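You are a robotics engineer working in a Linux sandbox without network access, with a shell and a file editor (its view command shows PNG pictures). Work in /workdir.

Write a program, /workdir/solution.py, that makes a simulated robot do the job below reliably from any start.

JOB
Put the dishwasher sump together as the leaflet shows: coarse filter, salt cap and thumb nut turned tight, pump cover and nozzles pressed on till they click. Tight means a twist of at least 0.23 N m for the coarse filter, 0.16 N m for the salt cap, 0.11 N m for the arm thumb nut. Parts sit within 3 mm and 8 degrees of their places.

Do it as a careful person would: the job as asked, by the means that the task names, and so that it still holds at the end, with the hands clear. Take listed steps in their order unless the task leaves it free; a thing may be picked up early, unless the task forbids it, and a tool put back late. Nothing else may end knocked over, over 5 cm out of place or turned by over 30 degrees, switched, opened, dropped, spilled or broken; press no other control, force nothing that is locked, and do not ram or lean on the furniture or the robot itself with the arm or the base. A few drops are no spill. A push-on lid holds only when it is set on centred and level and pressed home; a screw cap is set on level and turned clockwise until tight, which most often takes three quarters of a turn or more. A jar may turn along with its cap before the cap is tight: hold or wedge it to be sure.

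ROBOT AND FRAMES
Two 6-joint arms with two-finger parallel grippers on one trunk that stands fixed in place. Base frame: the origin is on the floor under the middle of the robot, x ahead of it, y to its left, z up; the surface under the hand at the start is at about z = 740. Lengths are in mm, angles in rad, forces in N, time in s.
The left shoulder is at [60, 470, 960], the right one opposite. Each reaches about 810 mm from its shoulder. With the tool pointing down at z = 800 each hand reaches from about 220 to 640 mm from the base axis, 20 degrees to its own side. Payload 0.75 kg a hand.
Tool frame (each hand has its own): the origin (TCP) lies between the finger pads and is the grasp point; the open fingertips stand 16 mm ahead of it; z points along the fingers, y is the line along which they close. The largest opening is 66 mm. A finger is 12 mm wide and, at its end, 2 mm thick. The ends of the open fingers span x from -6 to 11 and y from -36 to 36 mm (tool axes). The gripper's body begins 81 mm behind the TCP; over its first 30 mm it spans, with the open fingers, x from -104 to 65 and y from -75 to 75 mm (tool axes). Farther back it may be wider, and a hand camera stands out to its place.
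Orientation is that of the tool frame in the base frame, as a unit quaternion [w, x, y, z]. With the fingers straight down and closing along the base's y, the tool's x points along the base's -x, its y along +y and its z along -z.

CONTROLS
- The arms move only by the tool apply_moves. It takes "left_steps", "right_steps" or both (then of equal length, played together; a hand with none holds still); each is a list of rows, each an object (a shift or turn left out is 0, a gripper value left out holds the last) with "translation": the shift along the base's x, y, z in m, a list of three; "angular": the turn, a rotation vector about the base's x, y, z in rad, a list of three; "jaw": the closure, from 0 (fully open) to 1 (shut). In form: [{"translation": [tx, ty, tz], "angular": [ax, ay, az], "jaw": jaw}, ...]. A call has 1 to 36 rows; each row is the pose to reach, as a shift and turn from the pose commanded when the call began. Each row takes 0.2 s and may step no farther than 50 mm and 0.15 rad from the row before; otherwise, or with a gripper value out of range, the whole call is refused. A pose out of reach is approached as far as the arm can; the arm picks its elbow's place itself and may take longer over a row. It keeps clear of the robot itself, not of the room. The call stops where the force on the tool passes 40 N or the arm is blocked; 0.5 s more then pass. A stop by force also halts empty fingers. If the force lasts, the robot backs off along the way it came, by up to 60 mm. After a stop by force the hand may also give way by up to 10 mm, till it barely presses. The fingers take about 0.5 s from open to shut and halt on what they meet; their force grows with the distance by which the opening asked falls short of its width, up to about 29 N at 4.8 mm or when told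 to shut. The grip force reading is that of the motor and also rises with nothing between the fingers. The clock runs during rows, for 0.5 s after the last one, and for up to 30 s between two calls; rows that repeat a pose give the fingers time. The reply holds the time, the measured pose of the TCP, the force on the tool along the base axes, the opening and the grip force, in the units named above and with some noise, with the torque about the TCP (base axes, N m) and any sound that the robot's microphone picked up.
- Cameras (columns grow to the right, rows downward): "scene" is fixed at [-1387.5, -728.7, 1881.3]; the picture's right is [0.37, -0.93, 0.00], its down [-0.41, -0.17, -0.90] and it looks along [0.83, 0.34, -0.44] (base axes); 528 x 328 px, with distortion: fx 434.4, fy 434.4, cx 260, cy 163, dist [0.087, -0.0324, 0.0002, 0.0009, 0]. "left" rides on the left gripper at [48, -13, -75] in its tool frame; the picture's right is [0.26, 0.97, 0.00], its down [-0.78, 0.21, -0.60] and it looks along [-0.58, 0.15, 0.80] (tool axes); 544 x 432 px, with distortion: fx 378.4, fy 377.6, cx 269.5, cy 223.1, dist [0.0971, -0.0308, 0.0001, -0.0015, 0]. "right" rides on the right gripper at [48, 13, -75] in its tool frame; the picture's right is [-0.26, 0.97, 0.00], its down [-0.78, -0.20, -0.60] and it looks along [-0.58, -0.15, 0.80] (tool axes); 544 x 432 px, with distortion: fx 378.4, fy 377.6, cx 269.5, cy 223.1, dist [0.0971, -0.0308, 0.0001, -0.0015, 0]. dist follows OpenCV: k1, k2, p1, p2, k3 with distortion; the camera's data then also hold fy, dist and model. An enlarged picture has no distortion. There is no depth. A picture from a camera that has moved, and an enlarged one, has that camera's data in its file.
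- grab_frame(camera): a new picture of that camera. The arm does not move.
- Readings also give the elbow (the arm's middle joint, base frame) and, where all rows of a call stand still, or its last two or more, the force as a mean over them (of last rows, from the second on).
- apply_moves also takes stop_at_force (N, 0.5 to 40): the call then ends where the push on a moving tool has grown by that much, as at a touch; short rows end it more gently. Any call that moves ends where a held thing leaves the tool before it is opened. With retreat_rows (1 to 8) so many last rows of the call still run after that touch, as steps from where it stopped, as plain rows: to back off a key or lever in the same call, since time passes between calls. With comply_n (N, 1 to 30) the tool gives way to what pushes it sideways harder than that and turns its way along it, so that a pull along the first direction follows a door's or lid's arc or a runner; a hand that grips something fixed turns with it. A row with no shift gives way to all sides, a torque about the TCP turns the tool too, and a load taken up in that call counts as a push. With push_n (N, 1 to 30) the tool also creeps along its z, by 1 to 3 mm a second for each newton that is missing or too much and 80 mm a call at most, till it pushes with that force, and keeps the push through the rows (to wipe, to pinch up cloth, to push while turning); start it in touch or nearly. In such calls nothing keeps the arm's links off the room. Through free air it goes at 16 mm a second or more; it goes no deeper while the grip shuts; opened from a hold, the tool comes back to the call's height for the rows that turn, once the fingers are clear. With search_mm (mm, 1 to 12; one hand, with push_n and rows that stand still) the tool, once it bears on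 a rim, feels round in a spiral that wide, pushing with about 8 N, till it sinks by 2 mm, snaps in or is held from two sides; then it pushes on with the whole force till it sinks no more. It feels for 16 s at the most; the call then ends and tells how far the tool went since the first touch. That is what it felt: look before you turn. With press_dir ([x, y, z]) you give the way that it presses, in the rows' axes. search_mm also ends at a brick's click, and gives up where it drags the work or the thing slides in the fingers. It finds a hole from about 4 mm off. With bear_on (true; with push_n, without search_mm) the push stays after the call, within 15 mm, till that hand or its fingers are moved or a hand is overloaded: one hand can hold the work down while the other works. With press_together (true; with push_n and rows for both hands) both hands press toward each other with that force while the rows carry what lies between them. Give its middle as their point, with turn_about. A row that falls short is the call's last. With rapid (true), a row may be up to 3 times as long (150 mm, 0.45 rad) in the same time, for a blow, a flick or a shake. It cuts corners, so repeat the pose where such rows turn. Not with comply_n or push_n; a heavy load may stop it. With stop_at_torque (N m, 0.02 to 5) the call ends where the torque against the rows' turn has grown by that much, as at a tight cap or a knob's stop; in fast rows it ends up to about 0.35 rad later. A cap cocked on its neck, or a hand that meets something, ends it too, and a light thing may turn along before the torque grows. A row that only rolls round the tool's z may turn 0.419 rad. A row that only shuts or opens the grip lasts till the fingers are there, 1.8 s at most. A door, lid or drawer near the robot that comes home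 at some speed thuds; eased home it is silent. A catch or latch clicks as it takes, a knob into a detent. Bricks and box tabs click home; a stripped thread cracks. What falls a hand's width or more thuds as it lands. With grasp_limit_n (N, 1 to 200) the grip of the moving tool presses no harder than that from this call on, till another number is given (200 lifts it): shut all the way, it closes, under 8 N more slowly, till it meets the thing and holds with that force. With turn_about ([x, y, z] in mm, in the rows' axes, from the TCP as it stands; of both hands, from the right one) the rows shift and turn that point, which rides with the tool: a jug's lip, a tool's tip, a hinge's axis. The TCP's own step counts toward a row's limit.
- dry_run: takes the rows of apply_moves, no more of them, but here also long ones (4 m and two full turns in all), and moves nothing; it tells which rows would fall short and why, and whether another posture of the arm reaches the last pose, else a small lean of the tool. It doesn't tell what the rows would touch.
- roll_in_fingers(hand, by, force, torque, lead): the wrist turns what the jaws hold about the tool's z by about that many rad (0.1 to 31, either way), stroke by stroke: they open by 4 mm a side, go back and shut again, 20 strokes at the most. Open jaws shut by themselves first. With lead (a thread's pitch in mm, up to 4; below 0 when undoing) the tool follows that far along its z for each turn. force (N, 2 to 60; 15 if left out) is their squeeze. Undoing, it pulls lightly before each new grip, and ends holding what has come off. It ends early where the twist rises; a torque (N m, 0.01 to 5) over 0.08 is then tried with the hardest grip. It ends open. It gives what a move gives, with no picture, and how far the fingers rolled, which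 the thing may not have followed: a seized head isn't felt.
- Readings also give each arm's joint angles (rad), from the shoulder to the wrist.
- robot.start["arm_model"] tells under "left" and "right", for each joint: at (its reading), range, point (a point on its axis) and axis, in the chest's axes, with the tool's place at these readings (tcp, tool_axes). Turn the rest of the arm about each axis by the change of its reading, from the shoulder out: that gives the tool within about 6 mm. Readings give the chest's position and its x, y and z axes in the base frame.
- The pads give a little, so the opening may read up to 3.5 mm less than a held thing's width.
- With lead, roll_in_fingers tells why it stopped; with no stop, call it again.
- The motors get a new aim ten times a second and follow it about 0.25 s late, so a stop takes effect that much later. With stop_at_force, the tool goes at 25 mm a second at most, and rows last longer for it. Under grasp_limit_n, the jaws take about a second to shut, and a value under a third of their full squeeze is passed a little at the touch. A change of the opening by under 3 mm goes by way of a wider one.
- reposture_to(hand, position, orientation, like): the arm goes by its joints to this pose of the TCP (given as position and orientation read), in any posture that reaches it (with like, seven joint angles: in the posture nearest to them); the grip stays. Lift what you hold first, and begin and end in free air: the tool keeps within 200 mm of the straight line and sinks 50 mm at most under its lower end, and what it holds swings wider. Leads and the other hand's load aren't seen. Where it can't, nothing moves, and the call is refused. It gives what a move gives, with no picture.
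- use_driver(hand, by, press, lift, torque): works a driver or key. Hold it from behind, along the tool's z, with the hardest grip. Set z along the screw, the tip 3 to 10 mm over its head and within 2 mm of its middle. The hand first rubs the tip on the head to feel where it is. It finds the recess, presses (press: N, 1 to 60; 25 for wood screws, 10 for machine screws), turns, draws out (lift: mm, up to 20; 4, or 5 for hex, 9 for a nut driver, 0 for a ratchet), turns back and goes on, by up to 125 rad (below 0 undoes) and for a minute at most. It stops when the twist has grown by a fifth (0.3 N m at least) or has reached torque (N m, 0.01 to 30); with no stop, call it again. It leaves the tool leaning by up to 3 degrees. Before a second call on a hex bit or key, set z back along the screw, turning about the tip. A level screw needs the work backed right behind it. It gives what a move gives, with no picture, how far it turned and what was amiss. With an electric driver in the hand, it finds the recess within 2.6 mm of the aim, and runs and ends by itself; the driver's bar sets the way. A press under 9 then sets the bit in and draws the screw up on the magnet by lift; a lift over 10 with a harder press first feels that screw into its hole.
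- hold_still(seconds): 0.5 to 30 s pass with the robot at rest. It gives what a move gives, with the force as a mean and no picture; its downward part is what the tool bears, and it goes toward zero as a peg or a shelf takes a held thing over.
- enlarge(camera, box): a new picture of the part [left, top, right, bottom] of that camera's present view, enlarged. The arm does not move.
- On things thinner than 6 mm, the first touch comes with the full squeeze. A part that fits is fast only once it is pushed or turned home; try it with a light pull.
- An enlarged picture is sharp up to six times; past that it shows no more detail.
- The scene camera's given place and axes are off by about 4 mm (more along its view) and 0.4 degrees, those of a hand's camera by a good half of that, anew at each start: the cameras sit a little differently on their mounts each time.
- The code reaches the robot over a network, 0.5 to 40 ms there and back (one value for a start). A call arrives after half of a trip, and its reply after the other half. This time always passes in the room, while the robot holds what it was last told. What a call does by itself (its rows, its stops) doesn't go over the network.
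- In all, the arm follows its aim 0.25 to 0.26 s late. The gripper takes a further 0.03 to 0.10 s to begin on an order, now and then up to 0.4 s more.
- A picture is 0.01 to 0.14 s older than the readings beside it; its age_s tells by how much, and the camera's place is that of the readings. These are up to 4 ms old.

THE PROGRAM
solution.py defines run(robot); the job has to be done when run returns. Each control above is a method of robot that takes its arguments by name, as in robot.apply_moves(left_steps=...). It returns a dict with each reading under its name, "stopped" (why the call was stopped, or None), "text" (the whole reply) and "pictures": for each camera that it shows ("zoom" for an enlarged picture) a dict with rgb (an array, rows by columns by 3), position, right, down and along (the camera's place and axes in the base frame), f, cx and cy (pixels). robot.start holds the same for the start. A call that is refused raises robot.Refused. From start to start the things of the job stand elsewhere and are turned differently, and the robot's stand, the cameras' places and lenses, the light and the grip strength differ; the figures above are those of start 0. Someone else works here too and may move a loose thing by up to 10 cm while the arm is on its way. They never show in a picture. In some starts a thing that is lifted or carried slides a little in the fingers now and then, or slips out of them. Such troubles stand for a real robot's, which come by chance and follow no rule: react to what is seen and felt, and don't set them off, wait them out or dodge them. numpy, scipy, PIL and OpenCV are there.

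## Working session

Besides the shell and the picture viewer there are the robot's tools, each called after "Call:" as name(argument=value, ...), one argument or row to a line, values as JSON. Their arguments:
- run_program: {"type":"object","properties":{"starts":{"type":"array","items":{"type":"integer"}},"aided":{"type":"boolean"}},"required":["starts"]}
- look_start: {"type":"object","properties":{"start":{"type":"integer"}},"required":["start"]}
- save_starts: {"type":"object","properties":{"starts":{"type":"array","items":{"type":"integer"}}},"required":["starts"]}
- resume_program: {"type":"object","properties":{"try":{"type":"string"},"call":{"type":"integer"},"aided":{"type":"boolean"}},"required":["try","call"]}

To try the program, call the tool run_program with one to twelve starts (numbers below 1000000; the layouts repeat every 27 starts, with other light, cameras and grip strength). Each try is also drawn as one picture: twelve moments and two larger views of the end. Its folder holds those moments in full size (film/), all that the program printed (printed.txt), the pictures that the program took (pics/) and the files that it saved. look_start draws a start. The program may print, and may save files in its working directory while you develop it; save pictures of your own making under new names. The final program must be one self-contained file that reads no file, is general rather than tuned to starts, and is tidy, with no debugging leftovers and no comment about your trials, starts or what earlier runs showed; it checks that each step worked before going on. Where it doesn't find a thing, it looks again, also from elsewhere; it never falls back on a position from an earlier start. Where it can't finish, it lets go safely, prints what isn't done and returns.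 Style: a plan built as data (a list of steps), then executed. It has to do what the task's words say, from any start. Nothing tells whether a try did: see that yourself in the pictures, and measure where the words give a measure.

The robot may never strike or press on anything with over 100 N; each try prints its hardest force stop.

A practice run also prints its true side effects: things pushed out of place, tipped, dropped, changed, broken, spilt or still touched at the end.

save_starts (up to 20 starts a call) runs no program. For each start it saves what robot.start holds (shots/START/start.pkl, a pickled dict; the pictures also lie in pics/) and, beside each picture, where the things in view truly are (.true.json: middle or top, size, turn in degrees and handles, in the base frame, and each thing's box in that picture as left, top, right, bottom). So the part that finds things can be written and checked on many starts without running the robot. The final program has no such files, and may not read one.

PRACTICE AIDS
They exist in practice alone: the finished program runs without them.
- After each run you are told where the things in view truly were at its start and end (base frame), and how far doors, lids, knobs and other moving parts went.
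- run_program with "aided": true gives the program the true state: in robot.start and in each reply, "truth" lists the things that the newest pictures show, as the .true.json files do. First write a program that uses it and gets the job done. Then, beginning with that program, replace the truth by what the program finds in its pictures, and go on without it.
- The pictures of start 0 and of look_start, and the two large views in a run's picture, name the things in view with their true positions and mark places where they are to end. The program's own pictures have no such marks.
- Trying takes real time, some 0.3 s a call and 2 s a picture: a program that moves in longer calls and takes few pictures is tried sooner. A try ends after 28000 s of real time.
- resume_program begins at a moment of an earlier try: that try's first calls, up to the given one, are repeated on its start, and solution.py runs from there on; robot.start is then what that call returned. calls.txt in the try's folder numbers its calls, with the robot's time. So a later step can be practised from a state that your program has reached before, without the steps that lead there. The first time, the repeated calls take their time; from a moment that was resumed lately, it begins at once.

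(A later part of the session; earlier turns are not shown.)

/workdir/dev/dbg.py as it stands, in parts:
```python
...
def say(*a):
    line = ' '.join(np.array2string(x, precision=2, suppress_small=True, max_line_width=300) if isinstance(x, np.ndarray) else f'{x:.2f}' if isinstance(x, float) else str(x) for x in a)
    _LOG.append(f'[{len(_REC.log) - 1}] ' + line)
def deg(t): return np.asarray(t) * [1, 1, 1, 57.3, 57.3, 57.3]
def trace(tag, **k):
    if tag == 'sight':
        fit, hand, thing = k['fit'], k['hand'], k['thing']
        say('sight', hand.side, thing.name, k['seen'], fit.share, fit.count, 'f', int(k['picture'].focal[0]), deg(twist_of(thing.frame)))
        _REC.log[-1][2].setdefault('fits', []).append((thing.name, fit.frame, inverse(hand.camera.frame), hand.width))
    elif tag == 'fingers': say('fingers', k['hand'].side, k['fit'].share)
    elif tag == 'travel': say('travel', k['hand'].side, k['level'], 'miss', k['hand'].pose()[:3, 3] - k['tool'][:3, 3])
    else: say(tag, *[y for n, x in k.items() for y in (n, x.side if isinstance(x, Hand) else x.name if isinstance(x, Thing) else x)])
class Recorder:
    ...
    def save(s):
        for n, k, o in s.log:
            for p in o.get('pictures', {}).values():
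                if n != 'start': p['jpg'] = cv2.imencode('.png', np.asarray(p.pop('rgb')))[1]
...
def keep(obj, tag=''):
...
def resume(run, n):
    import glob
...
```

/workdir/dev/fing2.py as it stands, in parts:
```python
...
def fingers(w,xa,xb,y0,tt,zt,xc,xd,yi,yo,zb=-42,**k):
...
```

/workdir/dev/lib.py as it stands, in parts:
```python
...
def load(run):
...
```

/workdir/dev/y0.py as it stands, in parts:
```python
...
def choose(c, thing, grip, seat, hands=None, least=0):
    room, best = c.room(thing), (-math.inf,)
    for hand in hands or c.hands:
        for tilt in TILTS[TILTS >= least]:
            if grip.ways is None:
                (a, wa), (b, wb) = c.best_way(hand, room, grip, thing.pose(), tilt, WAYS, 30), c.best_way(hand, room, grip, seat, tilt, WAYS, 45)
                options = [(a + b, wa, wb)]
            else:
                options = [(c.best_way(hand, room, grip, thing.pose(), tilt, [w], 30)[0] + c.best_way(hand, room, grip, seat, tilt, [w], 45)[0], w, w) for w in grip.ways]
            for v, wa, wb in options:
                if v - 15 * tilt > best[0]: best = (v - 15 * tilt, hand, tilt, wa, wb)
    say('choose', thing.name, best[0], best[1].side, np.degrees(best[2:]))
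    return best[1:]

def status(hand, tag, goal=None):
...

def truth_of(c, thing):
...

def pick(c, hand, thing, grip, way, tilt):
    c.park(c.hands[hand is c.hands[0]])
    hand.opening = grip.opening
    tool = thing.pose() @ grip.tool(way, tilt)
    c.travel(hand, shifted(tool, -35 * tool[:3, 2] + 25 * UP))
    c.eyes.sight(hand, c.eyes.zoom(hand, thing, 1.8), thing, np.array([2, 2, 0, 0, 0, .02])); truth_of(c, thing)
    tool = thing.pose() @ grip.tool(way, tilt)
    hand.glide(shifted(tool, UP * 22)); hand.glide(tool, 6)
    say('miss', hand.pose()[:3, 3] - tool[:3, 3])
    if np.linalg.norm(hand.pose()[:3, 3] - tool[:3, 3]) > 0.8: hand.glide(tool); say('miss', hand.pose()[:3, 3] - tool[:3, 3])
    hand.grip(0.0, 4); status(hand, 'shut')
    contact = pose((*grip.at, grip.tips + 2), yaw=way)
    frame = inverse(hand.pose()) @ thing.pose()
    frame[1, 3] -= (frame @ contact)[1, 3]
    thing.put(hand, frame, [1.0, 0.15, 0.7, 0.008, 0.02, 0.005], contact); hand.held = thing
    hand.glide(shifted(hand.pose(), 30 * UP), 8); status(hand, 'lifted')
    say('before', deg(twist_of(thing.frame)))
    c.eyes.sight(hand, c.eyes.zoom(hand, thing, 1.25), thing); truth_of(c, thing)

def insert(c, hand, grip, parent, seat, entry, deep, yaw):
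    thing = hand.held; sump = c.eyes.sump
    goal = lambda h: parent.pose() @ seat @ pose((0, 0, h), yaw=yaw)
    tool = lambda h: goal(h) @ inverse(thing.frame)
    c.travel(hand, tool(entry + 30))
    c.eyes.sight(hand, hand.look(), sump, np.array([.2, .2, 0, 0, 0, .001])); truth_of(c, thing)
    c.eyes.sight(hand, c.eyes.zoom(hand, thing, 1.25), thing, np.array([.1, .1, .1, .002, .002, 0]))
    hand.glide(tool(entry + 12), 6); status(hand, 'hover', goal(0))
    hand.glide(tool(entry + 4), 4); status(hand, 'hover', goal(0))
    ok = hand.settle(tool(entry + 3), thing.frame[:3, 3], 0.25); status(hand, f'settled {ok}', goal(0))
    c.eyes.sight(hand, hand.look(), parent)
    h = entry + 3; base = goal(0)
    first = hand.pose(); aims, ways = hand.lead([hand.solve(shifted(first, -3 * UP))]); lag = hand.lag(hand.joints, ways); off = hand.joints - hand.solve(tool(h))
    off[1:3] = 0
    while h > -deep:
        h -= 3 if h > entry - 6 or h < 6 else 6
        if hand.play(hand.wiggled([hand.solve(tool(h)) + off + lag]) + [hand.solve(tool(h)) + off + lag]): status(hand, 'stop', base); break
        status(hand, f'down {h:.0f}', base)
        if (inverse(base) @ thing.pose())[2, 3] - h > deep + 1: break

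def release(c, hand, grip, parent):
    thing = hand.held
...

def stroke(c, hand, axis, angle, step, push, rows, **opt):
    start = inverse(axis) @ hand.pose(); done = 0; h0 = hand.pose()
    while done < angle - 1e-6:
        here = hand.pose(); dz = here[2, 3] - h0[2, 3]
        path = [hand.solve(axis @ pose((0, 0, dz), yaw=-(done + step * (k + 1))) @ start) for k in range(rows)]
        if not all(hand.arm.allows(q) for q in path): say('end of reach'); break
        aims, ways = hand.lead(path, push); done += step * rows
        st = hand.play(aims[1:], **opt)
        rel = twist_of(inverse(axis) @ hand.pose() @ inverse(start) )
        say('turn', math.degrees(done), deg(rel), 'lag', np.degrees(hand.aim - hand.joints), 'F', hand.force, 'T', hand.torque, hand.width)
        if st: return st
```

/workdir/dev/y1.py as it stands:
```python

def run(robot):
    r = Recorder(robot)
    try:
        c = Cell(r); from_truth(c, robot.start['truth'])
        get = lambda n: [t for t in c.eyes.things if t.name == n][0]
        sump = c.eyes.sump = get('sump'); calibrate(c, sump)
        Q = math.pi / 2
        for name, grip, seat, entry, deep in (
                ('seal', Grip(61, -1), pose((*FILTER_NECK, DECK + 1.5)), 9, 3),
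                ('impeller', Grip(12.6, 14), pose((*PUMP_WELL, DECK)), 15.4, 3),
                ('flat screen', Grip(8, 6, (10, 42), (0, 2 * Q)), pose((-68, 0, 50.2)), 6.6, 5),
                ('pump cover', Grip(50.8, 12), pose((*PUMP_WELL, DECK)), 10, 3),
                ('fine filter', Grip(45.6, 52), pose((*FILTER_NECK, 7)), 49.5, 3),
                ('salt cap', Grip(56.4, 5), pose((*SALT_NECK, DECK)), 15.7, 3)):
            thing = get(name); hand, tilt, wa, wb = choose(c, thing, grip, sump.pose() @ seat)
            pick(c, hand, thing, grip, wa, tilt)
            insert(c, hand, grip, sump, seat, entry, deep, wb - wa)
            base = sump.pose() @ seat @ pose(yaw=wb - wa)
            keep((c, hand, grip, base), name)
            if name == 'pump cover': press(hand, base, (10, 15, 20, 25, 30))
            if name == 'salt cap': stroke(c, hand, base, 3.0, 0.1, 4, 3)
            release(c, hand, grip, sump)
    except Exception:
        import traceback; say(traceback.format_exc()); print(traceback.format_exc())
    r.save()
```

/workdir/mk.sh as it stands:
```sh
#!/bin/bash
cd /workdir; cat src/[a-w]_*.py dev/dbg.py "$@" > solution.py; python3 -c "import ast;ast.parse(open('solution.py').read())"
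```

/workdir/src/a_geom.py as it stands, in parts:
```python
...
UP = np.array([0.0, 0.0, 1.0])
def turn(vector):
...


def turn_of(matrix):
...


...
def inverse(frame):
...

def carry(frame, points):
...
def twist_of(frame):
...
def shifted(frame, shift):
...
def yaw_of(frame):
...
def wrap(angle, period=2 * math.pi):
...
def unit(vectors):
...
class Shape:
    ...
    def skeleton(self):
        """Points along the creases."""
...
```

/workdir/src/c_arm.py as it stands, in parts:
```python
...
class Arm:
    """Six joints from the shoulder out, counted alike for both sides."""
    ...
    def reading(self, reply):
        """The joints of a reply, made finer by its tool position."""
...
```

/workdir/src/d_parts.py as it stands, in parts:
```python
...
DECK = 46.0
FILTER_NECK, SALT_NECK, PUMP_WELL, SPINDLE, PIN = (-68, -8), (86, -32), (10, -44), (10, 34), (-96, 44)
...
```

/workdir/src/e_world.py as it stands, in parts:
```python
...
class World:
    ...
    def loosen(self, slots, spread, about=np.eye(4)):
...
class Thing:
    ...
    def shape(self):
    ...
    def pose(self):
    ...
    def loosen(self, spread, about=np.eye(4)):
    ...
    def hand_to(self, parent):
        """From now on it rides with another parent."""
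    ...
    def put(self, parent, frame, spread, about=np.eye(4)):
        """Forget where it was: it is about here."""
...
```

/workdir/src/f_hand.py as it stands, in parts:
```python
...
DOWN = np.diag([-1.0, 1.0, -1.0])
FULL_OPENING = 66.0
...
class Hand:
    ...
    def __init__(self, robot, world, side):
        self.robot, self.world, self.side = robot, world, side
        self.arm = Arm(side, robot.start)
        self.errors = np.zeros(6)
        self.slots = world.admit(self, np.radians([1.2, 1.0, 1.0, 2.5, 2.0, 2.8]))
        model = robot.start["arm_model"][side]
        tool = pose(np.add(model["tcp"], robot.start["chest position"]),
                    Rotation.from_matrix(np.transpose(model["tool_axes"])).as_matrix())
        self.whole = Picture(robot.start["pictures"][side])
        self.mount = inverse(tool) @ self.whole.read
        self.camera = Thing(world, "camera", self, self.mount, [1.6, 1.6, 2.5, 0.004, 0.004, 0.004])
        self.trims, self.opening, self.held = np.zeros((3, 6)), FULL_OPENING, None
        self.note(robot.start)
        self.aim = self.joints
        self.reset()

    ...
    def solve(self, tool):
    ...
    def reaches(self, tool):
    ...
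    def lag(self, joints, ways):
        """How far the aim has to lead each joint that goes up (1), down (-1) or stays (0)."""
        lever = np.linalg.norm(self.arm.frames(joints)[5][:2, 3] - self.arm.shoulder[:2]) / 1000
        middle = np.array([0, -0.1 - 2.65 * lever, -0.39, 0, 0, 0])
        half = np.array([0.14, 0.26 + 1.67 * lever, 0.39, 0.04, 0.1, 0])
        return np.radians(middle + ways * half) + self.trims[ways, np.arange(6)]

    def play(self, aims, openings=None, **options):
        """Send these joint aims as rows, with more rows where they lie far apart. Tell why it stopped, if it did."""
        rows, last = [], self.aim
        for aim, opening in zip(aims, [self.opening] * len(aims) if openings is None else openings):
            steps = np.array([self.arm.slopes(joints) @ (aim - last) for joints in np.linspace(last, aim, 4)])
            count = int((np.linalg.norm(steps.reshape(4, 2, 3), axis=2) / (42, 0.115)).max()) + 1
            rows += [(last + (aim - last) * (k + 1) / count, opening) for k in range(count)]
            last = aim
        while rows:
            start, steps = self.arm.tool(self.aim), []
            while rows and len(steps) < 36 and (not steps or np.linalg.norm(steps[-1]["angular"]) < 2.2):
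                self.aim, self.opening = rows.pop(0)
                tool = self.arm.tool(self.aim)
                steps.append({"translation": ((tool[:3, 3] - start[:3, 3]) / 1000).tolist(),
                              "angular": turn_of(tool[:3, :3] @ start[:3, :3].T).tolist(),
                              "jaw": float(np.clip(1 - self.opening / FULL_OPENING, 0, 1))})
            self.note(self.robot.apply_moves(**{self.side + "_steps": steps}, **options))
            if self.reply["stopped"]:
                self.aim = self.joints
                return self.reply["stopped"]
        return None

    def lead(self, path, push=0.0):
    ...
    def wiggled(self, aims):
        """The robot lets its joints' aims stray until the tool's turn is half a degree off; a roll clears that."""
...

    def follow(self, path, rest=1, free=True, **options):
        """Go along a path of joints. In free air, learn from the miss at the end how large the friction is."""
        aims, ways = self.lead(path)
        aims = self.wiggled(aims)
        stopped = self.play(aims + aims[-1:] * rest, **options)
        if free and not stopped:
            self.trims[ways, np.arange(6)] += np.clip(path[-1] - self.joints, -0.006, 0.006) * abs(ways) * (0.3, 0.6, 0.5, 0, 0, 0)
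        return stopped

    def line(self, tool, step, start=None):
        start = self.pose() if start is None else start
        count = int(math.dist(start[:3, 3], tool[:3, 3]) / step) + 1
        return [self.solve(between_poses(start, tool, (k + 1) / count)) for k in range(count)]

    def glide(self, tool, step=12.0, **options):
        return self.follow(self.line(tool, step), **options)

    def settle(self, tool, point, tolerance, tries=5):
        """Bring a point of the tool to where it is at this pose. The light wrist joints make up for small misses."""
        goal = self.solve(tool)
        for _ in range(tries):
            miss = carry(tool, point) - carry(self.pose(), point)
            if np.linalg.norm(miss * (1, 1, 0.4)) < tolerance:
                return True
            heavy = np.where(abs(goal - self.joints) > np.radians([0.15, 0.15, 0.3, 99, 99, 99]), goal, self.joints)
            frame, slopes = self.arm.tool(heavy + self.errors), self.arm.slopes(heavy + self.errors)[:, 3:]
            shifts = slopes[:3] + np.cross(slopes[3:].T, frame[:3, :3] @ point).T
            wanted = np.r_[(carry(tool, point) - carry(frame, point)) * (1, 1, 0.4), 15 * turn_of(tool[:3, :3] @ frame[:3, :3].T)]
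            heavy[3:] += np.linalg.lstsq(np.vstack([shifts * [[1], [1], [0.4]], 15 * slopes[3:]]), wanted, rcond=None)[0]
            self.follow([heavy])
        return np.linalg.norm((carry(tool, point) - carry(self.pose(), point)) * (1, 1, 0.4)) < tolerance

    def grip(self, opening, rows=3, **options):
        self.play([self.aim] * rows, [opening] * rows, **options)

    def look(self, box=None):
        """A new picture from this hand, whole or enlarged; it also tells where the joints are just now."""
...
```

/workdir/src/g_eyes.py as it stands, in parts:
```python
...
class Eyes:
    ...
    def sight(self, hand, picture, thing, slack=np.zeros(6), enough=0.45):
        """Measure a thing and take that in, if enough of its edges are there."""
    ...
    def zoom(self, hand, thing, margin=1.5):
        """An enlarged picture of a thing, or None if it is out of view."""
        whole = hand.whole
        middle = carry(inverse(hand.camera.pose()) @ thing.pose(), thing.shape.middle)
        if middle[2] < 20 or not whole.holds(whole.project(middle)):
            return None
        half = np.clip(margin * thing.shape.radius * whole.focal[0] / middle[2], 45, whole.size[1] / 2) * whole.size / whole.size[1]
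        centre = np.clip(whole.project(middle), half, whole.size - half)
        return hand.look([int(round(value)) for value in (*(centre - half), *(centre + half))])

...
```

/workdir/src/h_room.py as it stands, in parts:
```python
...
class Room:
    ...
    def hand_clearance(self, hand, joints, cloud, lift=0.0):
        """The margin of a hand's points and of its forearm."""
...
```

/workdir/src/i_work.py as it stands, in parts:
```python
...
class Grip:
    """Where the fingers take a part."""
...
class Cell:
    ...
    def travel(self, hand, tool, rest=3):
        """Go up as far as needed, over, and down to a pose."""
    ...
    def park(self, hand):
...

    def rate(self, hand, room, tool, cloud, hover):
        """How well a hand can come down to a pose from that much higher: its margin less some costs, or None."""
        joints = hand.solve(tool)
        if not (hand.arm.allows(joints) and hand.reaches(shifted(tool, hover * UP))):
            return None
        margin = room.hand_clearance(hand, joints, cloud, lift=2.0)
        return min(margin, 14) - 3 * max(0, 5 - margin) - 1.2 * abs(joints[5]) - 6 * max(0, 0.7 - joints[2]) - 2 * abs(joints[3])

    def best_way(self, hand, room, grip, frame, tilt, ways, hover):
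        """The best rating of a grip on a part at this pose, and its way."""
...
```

```bash
cd /workdir; cut -c1-200 runs/016*/trace.txt | grep -v "travel\|before" | sed -n '14,400p'
```

```text
[24] left [ 0.64  0.06  0.14 -1.84  1.    2.23]
[24] choose seal 25.61 left [ 6. 60. 50.]
[26] sight left seal True 1.00 305 f 579 [392.69 219.74   9.    -0.     0.01 -95.01]
[26]   truth [397.0, 222.0, 751.0] [749.0, 753.0] -95.00 0 mine [392.69 219.74 749.03]
[28] miss [-0.26 -0.18  1.11]
[29] miss [-0.6   0.32 -0.33]
[30] shut at [395.18 217.65 764.31] lag [-0.08 -0.21 -0.34  0.14  0.08 -0.27] F [-3.1  2.1  2.3] T [-0.13 -0.24 -0.03] w 58.80 33.50
[31] lifted at [392.17 219.34 778.41] lag [-0.01 -2.36 -0.56  0.2   0.   -0.48] F [-2.1  1.2 -6.1] T [-0.15 -0.22 -0.04] w 58.80 33.20
[32] sight left seal True 1.00 482 f 561 [   3.74    0.03   15.     86.8  -150.86   -4.  ]
[32]   truth [397.0, 220.0, 781.0] [778.0, 784.0] -96.00 1 mine [393.27 218.04 778.34]
[34] sight left sump True 0.80 511 f 378 [518.76   2.02   0.    -0.07   0.   -97.7 ]
[34]   truth [523.0, 73.0, 828.0] [825.0, 830.0] -108.00 0 mine [519.5   70.7  825.12]
[35] sight left seal True 0.92 487 f 567 [   3.77    0.04   15.06   86.76 -150.77   -3.88]
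[36] hover at [-1.47 -3.41 11.74 -0.87  0.39] lag [ 0.16 -0.6  -0.77 -0.06  0.27 -0.02] F [-6.2  5.8 -0.3] T [-0.07  0.02 -0.03] w 58.80 32.50
[37] hover at [ 0.53  1.76 18.04  0.39 -0.1 ] lag [-0.01 -1.6  -0.02 -0.03 -0.56 -0.27] F [-11.9  10.7  -1.4] T [-0.11 -0.24 -0.04] w 58.80 33.10
[42] settled False at [-0.75 -1.23  9.61 -0.25  0.15] lag [ 0.   -2.91 -0.51 -0.07  0.07 -0.13] F [ 2.7 -3.  -3.8] T [-0.13 -0.12 -0.01] w 58.80 32.60
[43] sight left sump True 0.76 501 f 378 [518.64   2.07   0.    -0.08   0.   -97.68]
[44] down 9 at [ 0.01 -0.4   8.75  0.02  0.07] lag [ 0.01 -0.51 -0.45 -0.01  0.06 -0.39] F [ 4.1 -3.1  2.3] T [0.18 0.17 0.  ] w 58.80 33.10
[45] down 6 at [ 0.1  -0.22  6.04  0.14 -0.03] lag [-0.01 -0.33 -0.76  0.04  0.35 -0.44] F [-8.9  8.7  2. ] T [-0.06 -0.22 -0.06] w 58.80 32.30
[46] down 3 at [-0.37 -0.23  4.37  0.06  0.15] lag [ 0.01 -0.37 -0.4  -0.13 -0.1  -0.14] F [-9.4  7.8  1.4] T [-0.09 -0.01 -0.02] w 58.80 32.60
[47] down 0 at [ 0.02 -0.38 -0.11  0.11  0.03] lag [ 0.01 -0.34 -0.76 -0.02  0.32 -0.24] F [-12.5  11.1  -0.6] T [-0.17 -0.2  -0.07] w 58.80 33.20
[48] down -3 at [-0.15 -0.27 -0.25  0.15  0.14] lag [ 0.03 -0.18 -0.53 -0.13 -0.09 -0.34] F [-14.7  11.9   3.2] T [-0.07 -0.28 -0.09] w 58.80 32.80
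[48] KEEP seal
[52] sight left seal True 1.00 74 f 378 [-68.01  -7.81  46.37   0.68  -0.16 -10.5 ]
[52]   truth [524.0, 72.0, 788.0] [786.0, 790.0] -108.00 0 mine [520.01  70.55 786.41]
[52] choose impeller 24.56 right [  12. -180.  150.]
[55] sight right impeller True 0.90 194 f 838 [ 318.05 -174.29    0.01    0.01   -0.   -132.01]
[55]   truth [322.0, -172.0, 753.0] [740.0, 766.0] -132.00 0 mine [ 318.05 -174.29  740.25]
[57] miss [ 0.36 -0.65  0.86]
[58] miss [-0.97  0.55 -0.51]
[59] shut at [ 317.85 -172.1   770.73] lag [-0.   -0.27 -0.27 -0.54 -0.21  0.7 ] F [-3.8 -3.7  3.4] T [ 0.01 -0.06  0.02] w 11.50 33.40
[60] lifted at [ 318.22 -172.04  770.64] lag [-0.02 -2.02 -0.64  0.23  0.24 -0.23] F [-0.3  0.4 -6. ] T [ 0.07 -0.17  0.02] w 11.50 33.10
[61] sight right impeller True 0.60 295 f 831 [   7.85    0.1    28.73 -178.8    -0.6    18.52]
[61]   truth [322.0, -170.0, 783.0] [770.0, 796.0] -131.00 1 mine [ 318.45 -172.35  771.23]
[63] sight right sump True 0.71 258 f 378 [518.93   2.33  -0.    -0.08  -0.   -97.7 ]
[63]   truth [479.0, -1.0, 844.0] [831.0, 858.0] -128.00 1 mine [475.26  -3.18 831.99]
[64] sight right impeller True 0.49 292 f 825 [   8.16   -0.03   28.88 -178.63   -0.59   19.62]
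[65] hover at [ 1.22  1.13 28.82 -0.12 -0.25] lag [ 0.19 -2.87  0.12  0.   -0.53 -0.28] F [-2.4 -2.4 -3.9] T [ 0.17 -0.15  0.01] w 11.50 32.90
[66] hover at [ 2.39 -0.3  15.49 -0.06 -0.71] lag [ 0.08 -0.82  0.08  0.04 -0.47 -0.19] F [-12.  -12.7  -0.2] T [ 0.19 -0.13 -0.05] w 11.50 33.00
[71] settled False at [-0.36  0.08 18.6  -0.14  0.07] lag [ 0.02 -1.63 -0.46 -0.08  0.01 -0.15] F [-7.9 -7.5 -1.1] T [ 0.13 -0.19 -0.01] w 11.50 32.00
[72] sight right sump True 0.69 257 f 378 [518.79   2.11   0.    -0.08  -0.01 -97.68]
[73] down 15 at [ 1.72 -0.12 10.06 -0.21 -0.31] lag [-0.04 -0.78 -0.72  0.04  0.6  -0.14] F [5.3 6.1 1.6] T [-0.1   0.01  0.01] w 11.50 33.10
[74] down 12 at [ 1.57  0.12  7.56 -0.19 -0.18] lag [-0.02 -0.65 -0.9   0.05  0.78 -0.15] F [-7.4 -7.4  0.2] T [ 0.3  -0.16 -0.01] w 11.50 33.10
[75] down 9 at [ 1.73  0.09  7.69 -0.24 -0.23] lag [-0.02 -0.48 -0.62  0.06  0.29 -0.39] F [-7.3 -8.2 -0.5] T [ 0.13 -0.23  0.  ] w 11.50 33.20
[76] down 3 at [ 1.3  -0.23  2.06 -0.27 -0.12] lag [-0.02 -0.47 -0.59 -0.05  0.35 -0.07] F [2.5 4.  1.8] T [-0.15  0.1   0.01] w 11.50 32.70
[77] down 0 at [ 1.3  -0.11  0.55 -0.14 -0.1 ] lag [-0.08 -0.33 -0.58  0.17  0.24 -0.48] F [0.3 2.4 4.6] T [-0.13  0.03 -0.03] w 11.50 33.20
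[78] down -3 at [ 1.35 -0.17  0.7  -0.22 -0.16] lag [-0.05 -0.21 -0.19  0.06 -0.35 -0.32] F [-10.2 -12.    3.4] T [ 0.12 -0.08 -0.06] w 11.50 32.70
[79] down -6 at [ 0.62  0.01  0.38 -0.23  0.01] lag [-0.04 -0.06  0.01  0.07 -0.52 -0.44] F [-13.2 -12.3   7. ] T [ 0.   -0.07 -0.06] w 11.50 33.00
[79] KEEP impeller
[83] sight right impeller True 0.89 92 f 378 [  9.57 -43.56  46.44   0.31   0.43 -30.57]
[83]   truth [478.0, 0.0, 799.0] [786.0, 812.0] -128.00 0 mine [474.36  -1.53 786.86]
[83] choose flat screen 9.91 left [40.  0.  0.]
[85] Traceback (most recent call last):
  File "solution.py", line 1182, in run
    pick(c, hand, thing, grip, wa, tilt)
    ~~~~^^^^^^^^^^^^^^^^^^^^^^^^^^^^^^^^
  File "solution.py", line 1104, in pick
    c.eyes.sight(hand, c.eyes.zoom(hand, thing, 1.8), thing, np.array([2, 2, 0, 0, 0, .02])); truth_of(c, thing)
    ~~~~~~~~~~~~^^^^^^^^^^^^^^^^^^^^^^^^^^^^^^^^^^^^^^^^^^^^^^^^^^^^^^^^^^^^^^^^^^^^^^^^^^^^
  File "solution.py", line 793, in sight
    fit = self.measure(hand, picture, thing, slack)
  File "solution.py", line 784, in measure
    doubt = slopes @ self.world.doubt @ slopes.T + np.diag(np.square(slack)) + self.floor(picture, thing.shape, frame)
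                                                                               ~~~~~~~~~~^^^^^^^^^^^^^^^^^^^^^^^^^^^^^
  File "solution.py", line 775, in floor
    blur = 0.04 + 0.2 * distance / picture.focal[0]
                                   ^^^^^^^^^^^^^
AttributeError: 'NoneType' object has no attribute 'focal'
```

```bash
cd /workdir; cat > dev/b2.py <<'E'
exec(open('/workdir/dev/lib.py').read())
L=load(sys.argv[1]);st=L[0][2];A={h:Arm(h,st) for h in('left','right')};cmd={};a,b=int(sys.argv[2]),int(sys.argv[3]);prev={}
for i,(n,k,o) in enumerate(L):
    if n=='reposture_to':
        cmd[k['hand']]=pose(k['position'],Rotation.from_quat(np.roll(k['orientation'],-1)).as_matrix());prev[k['hand']]=A[k['hand']].reading(o)
    if n=='apply_moves':
        h='left' if 'left_steps' in k else 'right';rows=k[h+'_steps'];T=[pose(cmd[h][:3,3]+1000*np.array(r['translation']),turn(r['angular'])@cmd[h][:3,:3]) for r in rows]
        q=A[h].reading(o)
        if a<=i<=b:
            print(i,h,len(rows),'rows; moved',np.degrees(q-prev[h]),'lag',np.degrees(A[h].solve(T[-1])-q),'q',np.degrees(q).round(0))
            if '-v' in sys.argv:
                for t in [cmd[h]]+T:print('      ',np.degrees(A[h].solve(t)-prev[h]))
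        cmd[h]=T[-1];prev[h]=q
E
python3 dev/b2.py 016 36 41 -v
```

```text
36 left 6 rows; moved [ 0.06  1.31  2.28 -0.21 -2.82  0.11] lag [ 0.16 -0.6  -0.77 -0.06  0.27 -0.02] q [-41.  61.  36.   0.  76.   6.]
       [-0.04 -0.08 -1.53 -0.13  0.59 -0.03]
       [-0.03  0.02 -0.29 -0.03  0.06 -0.02]
       [ 0.    0.21  0.38 -0.11 -0.84  1.5 ]
       [ 0.19  0.45  0.98 -0.19 -1.71  0.06]
       [ 0.23  0.71  1.51 -0.27 -2.54  1.59]
       [ 0.23  0.71  1.51 -0.27 -2.54  0.1 ]
       [ 0.23  0.71  1.51 -0.27 -2.54  0.1 ]
37 left 4 rows; moved [ 0.01 -0.08 -0.96  0.   -0.29  0.29] lag [-0.01 -1.6  -0.02 -0.03 -0.56 -0.27] q [-41.  61.  35.   0.  76.   6.]
       [ 0.16 -0.6  -0.77 -0.06  0.27 -0.02]
       [ 0.   -1.69 -0.77 -0.   -0.1   0.  ]
       [ 0.   -1.68 -0.99 -0.03 -0.85  1.51]
       [ 0.   -1.68 -0.99 -0.03 -0.85  0.02]
       [ 0.   -1.68 -0.99 -0.03 -0.85  0.02]
38 left 4 rows; moved [-0.    0.54  0.87 -0.17 -0.64  0.  ] lag [ 0.   -0.79 -0.05  0.08 -0.06 -0.25] q [-41.  62.  36.   0.  75.   6.]
       [-0.01 -1.6  -0.02 -0.03 -0.56 -0.27]
       [ 0.   -0.4  -0.02 -0.04 -0.1   0.  ]
       [ 0.   -0.24  0.81 -0.09 -0.69  1.24]
       [ 0.   -0.24  0.81 -0.09 -0.69 -0.25]
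       [ 0.   -0.24  0.81 -0.09 -0.69 -0.25]
39 left 4 rows; moved [ 0.01 -0.79  0.43  0.12 -0.14  0.23] lag [-0.01 -2.73 -0.82  0.04  0.14 -0.48] q [-41.  61.  36.   0.  75.   6.]
       [ 0.   -0.79 -0.05  0.08 -0.06 -0.25]
       [-0.   -3.13 -0.39  0.04  0.    0.  ]
       [ 0.   -3.52 -0.39  0.16 -0.    1.24]
       [ 0.   -3.52 -0.39  0.16 -0.   -0.25]
       [ 0.   -3.52 -0.39  0.16 -0.   -0.25]
40 left 4 rows; moved [-0.    0.03  0.08 -0.12 -0.22  0.  ] lag [ 0.   -0.24 -1.15  0.09  0.5  -0.47] q [-41.  61.  36.   0.  75.   6.]
       [-0.01 -2.73 -0.82  0.04  0.14 -0.48]
       [ 0.   -0.61 -0.6  -0.    0.1   0.  ]
       [ 0.   -0.21 -1.07 -0.03  0.29  1.02]
       [ 0.   -0.21 -1.07 -0.03  0.29 -0.47]
       [ 0.   -0.21 -1.07 -0.03  0.29 -0.47]
41 left 4 rows; moved [-0.    0.71 -0.98  0.11  0.5  -0.4 ] lag [ 0.   -0.74 -0.35  0.03  0.01 -0.07] q [-41.  62.  36.   0.  75.   6.]
       [ 0.   -0.24 -1.15  0.09  0.5  -0.47]
       [ 0.   -0.4  -0.77  0.04  0.1   0.  ]
       [ 0.   -0.03 -1.33  0.14  0.5   1.02]
       [ 0.   -0.03 -1.33  0.14  0.5  -0.47]
       [ 0.   -0.03 -1.33  0.14  0.5  -0.47]
```

```bash
cd /workdir; python3 - <<'E'
s=open('src/f_hand.py').read()
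a=s.index("    def follow(");b=s.index("    def line(")
s=s[:a]+'''    def follow(self, path, rest=1):
        """Go along a path of joints in free air, and learn from the miss in height how large the friction is."""
        aims, ways = self.lead(path)
        aims = self.wiggled(aims)
        stopped = self.play(aims + aims[-1:] * rest)
        if rest and not stopped:
            rise = self.arm.slopes(self.joints)[2]
            self.trims[ways[1]] += 0.3 * np.clip(rise @ (path[-1] - self.joints), -3, 3) / rise[1]
        return stopped

'''+s[b:]
s=s.replace("np.zeros((3, 6)), FULL_OPENING, None","np.zeros(3), FULL_OPENING, None")
s=s.replace("return np.radians(middle + ways * half) + self.trims[ways, np.arange(6)]","return np.radians(middle + ways * half) + self.trims[ways[1]] * np.eye(6)[1]")
s=s.replace('''    def glide(self, tool, step=12.0, **options):
        return self.follow(self.line(tool, step), **options)''','''    def glide(self, tool, step=12.0, rest=1):
        return self.follow(self.line(tool, step), rest)''')
a=s.index("    def settle(");b=s.index("    def grip(")
s=s[:a]+'''    def steer(self, path, push=0.0, rest=1, **options):
        """Go along a path with the aim leading the joints as it does now, and a further push downward (N)."""
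        lead = self.aim - self.joints
        aims = self.wiggled([joints + lead - push * self.arm.slopes(joints)[2] / self.STIFFNESS for joints in path])
        return self.play(aims + aims[-1:] * rest, **options)

    def lower(self, tool, point, tolerance, tries=6):
        """Come down to a pose from just above. The light wrist joints keep a point of the tool over its place."""
        for attempt in range(tries + 1):
            miss = carry(tool, point) - carry(self.pose(), point)
            trace("lower", miss=miss)
            if miss[2] > -0.6 and np.linalg.norm(miss[:2]) < tolerance:
                return True
            if attempt == tries:
                return False
            drop = min(0.0, max(miss[2], 0.6 * miss[2] - 1.5))
            joints = self.solve(shifted(self.pose(), drop * UP))
            frame, slopes = self.arm.tool(joints + self.errors), self.arm.slopes(joints + self.errors)[:, 3:]
            shifts = slopes[:2] + np.cross(slopes[3:].T, frame[:3, :3] @ point).T[:2]
            wanted = np.r_[miss[:2], 20 * turn_of(tool[:3, :3] @ frame[:3, :3].T)]
            joints[3:] += np.linalg.lstsq(np.vstack([shifts, 20 * slopes[3:]]), wanted, rcond=None)[0]
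            if not np.isfinite(joints).all() or self.steer([(self.joints + joints) / 2, joints][drop > -5:]):
                return False

'''+s[b:]
open('src/f_hand.py','w').write(s)
s=open('src/g_eyes.py').read()
s=s.replace('''        """An enlarged picture of a thing, or None if it is out of view."""''','''        """An enlarged picture of a thing, or the whole view if its middle is not in it."""''').replace("            return None\n","            return hand.look()\n")
open('src/g_eyes.py','w').write(s)
s=open('src/i_work.py').read()
s=s.replace('''    def rate(self,''','''    def vantage(self, hand, target, distance, azimuth, tilt=0.0):
        """A clear pose, as near as can be to the given one, from which the camera sees a point above the fingers."""
        room, cloud = self.room(), self.cloud(hand)
        radial = math.atan2(*(target - hand.arm.shoulder)[1::-1])
        options = itertools.product((0, 30, 60, 100, 150), (0, 0.3, 0.6, 1), np.arange(-0.3, 1.0, 0.1))
        for farther, swing, lean in sorted(options, key=lambda o: o[0] / 150 + o[1] + abs(o[2] - tilt)):
            axes = turn(UP * (azimuth + swing * wrap(radial - azimuth))) @ turn((0, -lean, 0)) @ DOWN
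            eye = pose(axes=axes) @ hand.camera.frame
            tool = pose(target - carry(eye, (distance + farther) * unit(np.array([0, -0.28, 1]))), axes)
            if hand.reaches(tool) and room.hand_clearance(hand, hand.solve(tool), cloud) >= 15:
                return tool
        return None

    def rate(self,''')
open('src/i_work.py','w').write(s)

s=open('dev/y0.py').read()
a=s.index("def pick(");b=s.index("def stroke(")
s=s[:a]+'''def pick(c, hand, thing, grip, way, tilt):
    c.park(c.hands[hand is c.hands[0]])
    hand.opening = grip.opening
    c.travel(hand, c.vantage(hand, carry(thing.pose(), thing.shape.middle), max(135, min(200, 3 * thing.shape.radius)), yaw_of(thing.pose()) + way, tilt))
    c.eyes.sight(hand, c.eyes.zoom(hand, thing, 1.6), thing, np.array([2, 2, 0, 0, 0, .02])); truth_of(c, thing)
    tool = thing.pose() @ grip.tool(way, tilt)
    c.travel(hand, shifted(tool, UP * max(14, thing.shape.skeleton[:, 2].max() - grip.tips + 6)), 1)
    hand.lower(tool, np.array([3, 0, 15.]), 1.0)
    hand.grip(0.0, 4); status(hand, 'shut')
    contact = pose((*grip.at, grip.tips + 2), yaw=way)
    frame = inverse(hand.pose()) @ thing.pose()
    frame[1, 3] -= (frame @ contact)[1, 3]
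    thing.put(hand, frame, [1.0, 0.15, 0.7, 0.012, 0.03, 0.01], contact); hand.held = thing
    hand.glide(shifted(hand.pose(), 30 * UP), 8); status(hand, 'lifted')
    before = thing.frame
    c.eyes.sight(hand, c.eyes.zoom(hand, thing, 1.25), thing); say('change', deg(twist_of(inverse(before @ contact) @ thing.frame @ contact))); truth_of(c, thing)

def insert(c, hand, grip, parent, seat, entry, deep, yaw, side=(0, 0)):
    thing = hand.held; sump = c.eyes.sump
    goal = lambda h: parent.pose() @ seat @ pose((*side, h), yaw=yaw)
    tool = lambda h: goal(h) @ inverse(thing.frame)
    c.travel(hand, tool(entry + 20))
    p = hand.look(); c.eyes.sight(hand, p, sump, np.array([.2, .2, 0, 0, 0, .001])); truth_of(c, thing)
    if parent is not sump: c.eyes.sight(hand, p, parent, np.array([.2, .2, .2, 0.002, .002, .01]))
    c.eyes.sight(hand, c.eyes.zoom(hand, thing, 1.25), thing, np.array([.1, .1, .1, .002, .002, 0]))
    ok = hand.lower(tool(entry + 2), thing.frame[:3, 3], 0.25); status(hand, f'settled {ok}', goal(0))
    base = goal(0); first = hand.pose(); lead = hand.aim - hand.joints; h0 = h = (inverse(base) @ thing.pose())[2, 3]
    while h > -deep:
        h -= 3 if h > entry - 6 or h < 8 else 8
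        aim = hand.solve(shifted(first, (h - h0) * UP)) + lead
        if hand.play(hand.wiggled([aim]) + [aim]): status(hand, 'stop', base); break
        status(hand, f'down {h:.0f}', base)
        if (inverse(base) @ thing.pose())[2, 3] - h > deep + 2: break

def release(c, hand, grip, parent):
    thing = hand.held
    hand.play([hand.joints + hand.lag(hand.joints, np.zeros(6, int))] * 2)
    hand.grip(min(66, grip.width + 8), 3); thing.hand_to(parent); thing.loosen([.7, .7, 1.5, .02, .02, .02]); hand.held = None
    hand.glide(shifted(hand.pose(), 45 * UP), 10)
    c.eyes.sight(hand, hand.look(), thing); truth_of(c, thing)

def press(hand, base, steps):
    for f in steps:
        hand.steer([hand.joints], f); status(hand, f'press {f}', base)
        if 'click' in hand.reply['text']: break

'''+s[b:]
s=s.replace("options = [(c.best_way(hand, room, grip, thing.pose(), tilt, [w], 30)[0] + c.best_way(hand, room, grip, seat, tilt, [w], 45)[0], w, w) for w in grip.ways]","options = [(c.best_way(hand, room, grip, thing.pose(), tilt, [w], 30)[0] + c.best_way(hand, room, grip, seat, tilt, [w], 45)[0], w, w) for w in grip.ways]")
open('dev/y0.py','w').write(s)
open('dev/y1.py','w').write('''
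def run(robot):
    r = Recorder(robot)
    try:
        c = resume('016', 79)[0]; hand = c.hands[1]
        for h in c.hands: h.trims = np.zeros(3)
        get = lambda n: [t for t in c.eyes.things if t.name == n][0]
        sump = get('sump'); release(c, hand, Grip(12.6, 14), sump)
        Q = math.pi / 2
        for name, grip, seat, entry, deep in (
                ('flat screen', Grip(32, 6, (10, 42), (Q, -Q)), pose((-68, 0, 50.2)), 6.6, 4),
                ('pump cover', Grip(50.8, 12), pose((*PUMP_WELL, DECK)), 10, 3),
                ('fine filter', Grip(45.6, 52), pose((*FILTER_NECK, 7)), 49.5, 3),
                ('salt cap', Grip(56.4, 5), pose((*SALT_NECK, DECK)), 15.7, 3)):
            thing = get(name); hand, tilt, wa, wb = choose(c, thing, grip, sump.pose() @ seat)
            pick(c, hand, thing, grip, wa, tilt)
            insert(c, hand, grip, sump, seat, entry, deep, wb - wa)
            base = sump.pose() @ seat @ pose(yaw=wb - wa)
            keep((c, hand, grip, base), name)
            if name == 'pump cover': press(hand, base, (5, 5, 5, 5, 5, 5))
            if name == 'salt cap': stroke(c, hand, base, 3.0, 0.1, 4, 3)
            release(c, hand, grip, sump)
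    except Exception:
        import traceback; say(traceback.format_exc()); print(traceback.format_exc()[-300:])
    r.save()
''')
E
./mk.sh dev/y0.py dev/y1.py; sed -n '78,82p' runs/016*/calls.txt | cut -c1-150
```

```text
78 118.3 s apply_moves
79 119.5 s apply_moves
80 120.5 s apply_moves
81 121.6 s apply_moves
82 123.8 s apply_moves
```

Call:
resume_program(
  try="016_start4",
  call=79,
  aided=true,
)

```text
start 4: the program ran to its end; ended at 133 s after 8 calls; force stops 0; side effects: none; picture: runs/017_start4/film.png
truly, at the start (base frame, mm): dishwasher sump middle [523.0, 4.0, 798.0], turned -98.0 degrees; sump seal middle [397.0, 222.0, 751.0], turned -95.0 degrees; flat screen middle [545.0, 195.0, 750.0], turned -90.0 degrees; fine filter middle [316.0, 213.0, 769.0], turned 26.0 degrees; pump impeller middle [322.0, -172.0, 753.0], turned -132.0 degrees; bearing ring middle [455.0, -164.0, 744.0], turned 150.0 degrees; spray arm middle [310.0, -5.0, 750.0], turned -90.0 degrees; coarse filter middle [594.0, -283.0, 773.0], turned -10.0 degrees; pump cover middle [484.0, -234.0, 756.0], turned -27.0 degrees; salt cap middle [370.0, -249.0, 750.0], turned -108.0 degrees; arm thumb nut middle [257.0, -163.0, 749.0], turned 107.0 degrees; blue nozzle middle [494.0, 280.0, 747.0], turned -138.0 degrees; blue nozzle middle [384.0, -6.0, 747.0], turned -108.0 degrees; orange nozzle middle [371.0, 43.0, 749.0], turned -26.0 degrees; trap cup middle [393.0, 317.0, 764.0], turned -90.0 degrees; seal rest middle [397.0, 222.0, 744.0], turned -95.0 degrees
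truly, at the end (base frame, mm): dishwasher sump middle [523.0, 4.0, 798.0], turned -98.0 degrees; sump seal middle [524.0, 72.0, 788.0], turned -108.0 degrees; flat screen middle [545.0, 195.0, 750.0], turned -90.0 degrees; fine filter middle [316.0, 213.0, 769.0], turned 26.0 degrees; bearing ring middle [455.0, -164.0, 744.0], turned 150.0 degrees; spray arm middle [310.0, -5.0, 750.0], turned -90.0 degrees; coarse filter middle [594.0, -283.0, 773.0], turned -10.0 degrees; pump cover middle [484.0, -234.0, 756.0], turned -27.0 degrees; salt cap middle [370.0, -249.0, 750.0], turned -108.0 degrees; blue nozzle middle [494.0, 280.0, 747.0], turned -138.0 degrees; union nut middle [580.0, 317.0, 751.0], turned -90.0 degrees; seal rest middle [397.0, 223.0, 744.0], turned -95.0 degrees; trap body middle [485.0, 361.0, 777.0], turned -90.0 degrees; flanged tailpiece middle [580.0, 397.0, 771.0], turned -90.0 degrees; trap cup middle [393.0, 317.0, 764.0], turned -90.0 degrees; dip tube middle [395.0, 397.0, 774.0], turned -90.0 degrees
 line 740, in lower
    if not np.isfinite(joints).all() or self.steer([(self.joints + joints) / 2, joints][drop > -5:]):
                                                   ~~~~~~~~~~~~~~~~~~~~~~~~~~~~~~~~~~~~^^^^^^^^^^^^
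TypeError: slice indices must be integers or None or have an __index__ method
```

```bash
cd /workdir; ls runs | tail -1; cut -c1-190 runs/017*/trace.txt | grep -v "travel\|before"
```

```text
017_start4
[4] sight right impeller True 0.92 89 f 378 [  9.79 -43.66  46.57   0.13   0.31 -30.48]
[4]   truth [478.0, 0.0, 799.0] [786.0, 812.0] -128.00 0 mine [474.23  -1.73 786.98]
[4] choose flat screen 18.02 left [24. 90. 90.]
[7] sight left flat screen True 0.90 331 f 390 [540.63 193.94  -0.01   0.01  -0.01 -90.1 ]
[7]   truth [545.0, 195.0, 750.0] [740.0, 760.0] -90.00 0 mine [540.63 193.94 740.23]
[8] lower miss [  1.22  -1.27 -18.49]
[8] Traceback (most recent call last):
  File "solution.py", line 1194, in run
    pick(c, hand, thing, grip, wa, tilt)
    ~~~~^^^^^^^^^^^^^^^^^^^^^^^^^^^^^^^^
  File "solution.py", line 1129, in pick
    hand.lower(tool, np.array([3, 0, 15.]), 1.0)
    ~~~~~~~~~~^^^^^^^^^^^^^^^^^^^^^^^^^^^^^^^^^^
  File "solution.py", line 740, in lower
    if not np.isfinite(joints).all() or self.steer([(self.joints + joints) / 2, joints][drop > -5:]):
                                                   ~~~~~~~~~~~~~~~~~~~~~~~~~~~~~~~~~~~~^^^^^^^^^^^^
TypeError: slice indices must be integers or None or have an __index__ method
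```

```bash
cd /workdir; sed -i 's/joints\]\[drop > -5:\]/joints][int(drop > -5):]/' src/f_hand.py; ./mk.sh dev/y0.py dev/y1.py
```

```text
(no output)
```

Call:
resume_program(
  try="016_start4",
  call=79,
  aided=true,
)

```text
start 4: the program ran to its end; ended at 296 s after 134 calls; force stops 0; side effects: none; picture: runs/018_start4/film.png
truly, at the start (base frame, mm): dishwasher sump middle [523.0, 4.0, 798.0], turned -98.0 degrees; sump seal middle [397.0, 222.0, 751.0], turned -95.0 degrees; flat screen middle [545.0, 195.0, 750.0], turned -90.0 degrees; fine filter middle [316.0, 213.0, 769.0], turned 26.0 degrees; pump impeller middle [322.0, -172.0, 753.0], turned -132.0 degrees; bearing ring middle [455.0, -164.0, 744.0], turned 150.0 degrees; spray arm middle [310.0, -5.0, 750.0], turned -90.0 degrees; coarse filter middle [594.0, -283.0, 773.0], turned -10.0 degrees; pump cover middle [484.0, -234.0, 756.0], turned -27.0 degrees; salt cap middle [370.0, -249.0, 750.0], turned -108.0 degrees; arm thumb nut middle [257.0, -163.0, 749.0], turned 107.0 degrees; blue nozzle middle [494.0, 280.0, 747.0], turned -138.0 degrees; blue nozzle middle [384.0, -6.0, 747.0], turned -108.0 degrees; orange nozzle middle [371.0, 43.0, 749.0], turned -26.0 degrees; trap cup middle [393.0, 317.0, 764.0], turned -90.0 degrees; seal rest middle [397.0, 222.0, 744.0], turned -95.0 degrees
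truly, at the end (base frame, mm): dishwasher sump middle [522.0, 3.0, 798.0], turned -98.0 degrees; flat screen middle [532.0, 70.0, 800.0], turned -98.0 degrees; fine filter middle [523.0, 71.0, 779.0], turned 22.0 degrees; bearing ring middle [455.0, -164.0, 744.0], turned 150.0 degrees; spray arm middle [310.0, -5.0, 750.0], turned -90.0 degrees; coarse filter middle [594.0, -283.0, 773.0], turned -10.0 degrees; pump cover middle [477.0, -1.0, 802.0], turned 0.0 degrees; salt cap middle [479.0, -78.0, 804.0], turned 88.0 degrees; blue nozzle middle [384.0, -6.0, 747.0], turned -108.0 degrees; green baby bottle middle [485.0, -355.0, 796.0], turned -90.0 degrees; yellow baby bottle middle [400.0, -355.0, 796.0], turned -90.0 degrees; sump leaflet middle [774.0, -33.0, 873.0], turned -93.0 degrees; pink baby bottle middle [570.0, -355.0, 796.0], turned -90.0 degrees; outlet pipe middle [310.0, 355.0, 777.0], turned -90.0 degrees; dip tube middle [395.0, 397.0, 774.0], turned -90.0 degrees; bottle teat middle [315.0, -350.0, 758.0], turned -90.0 degrees
```

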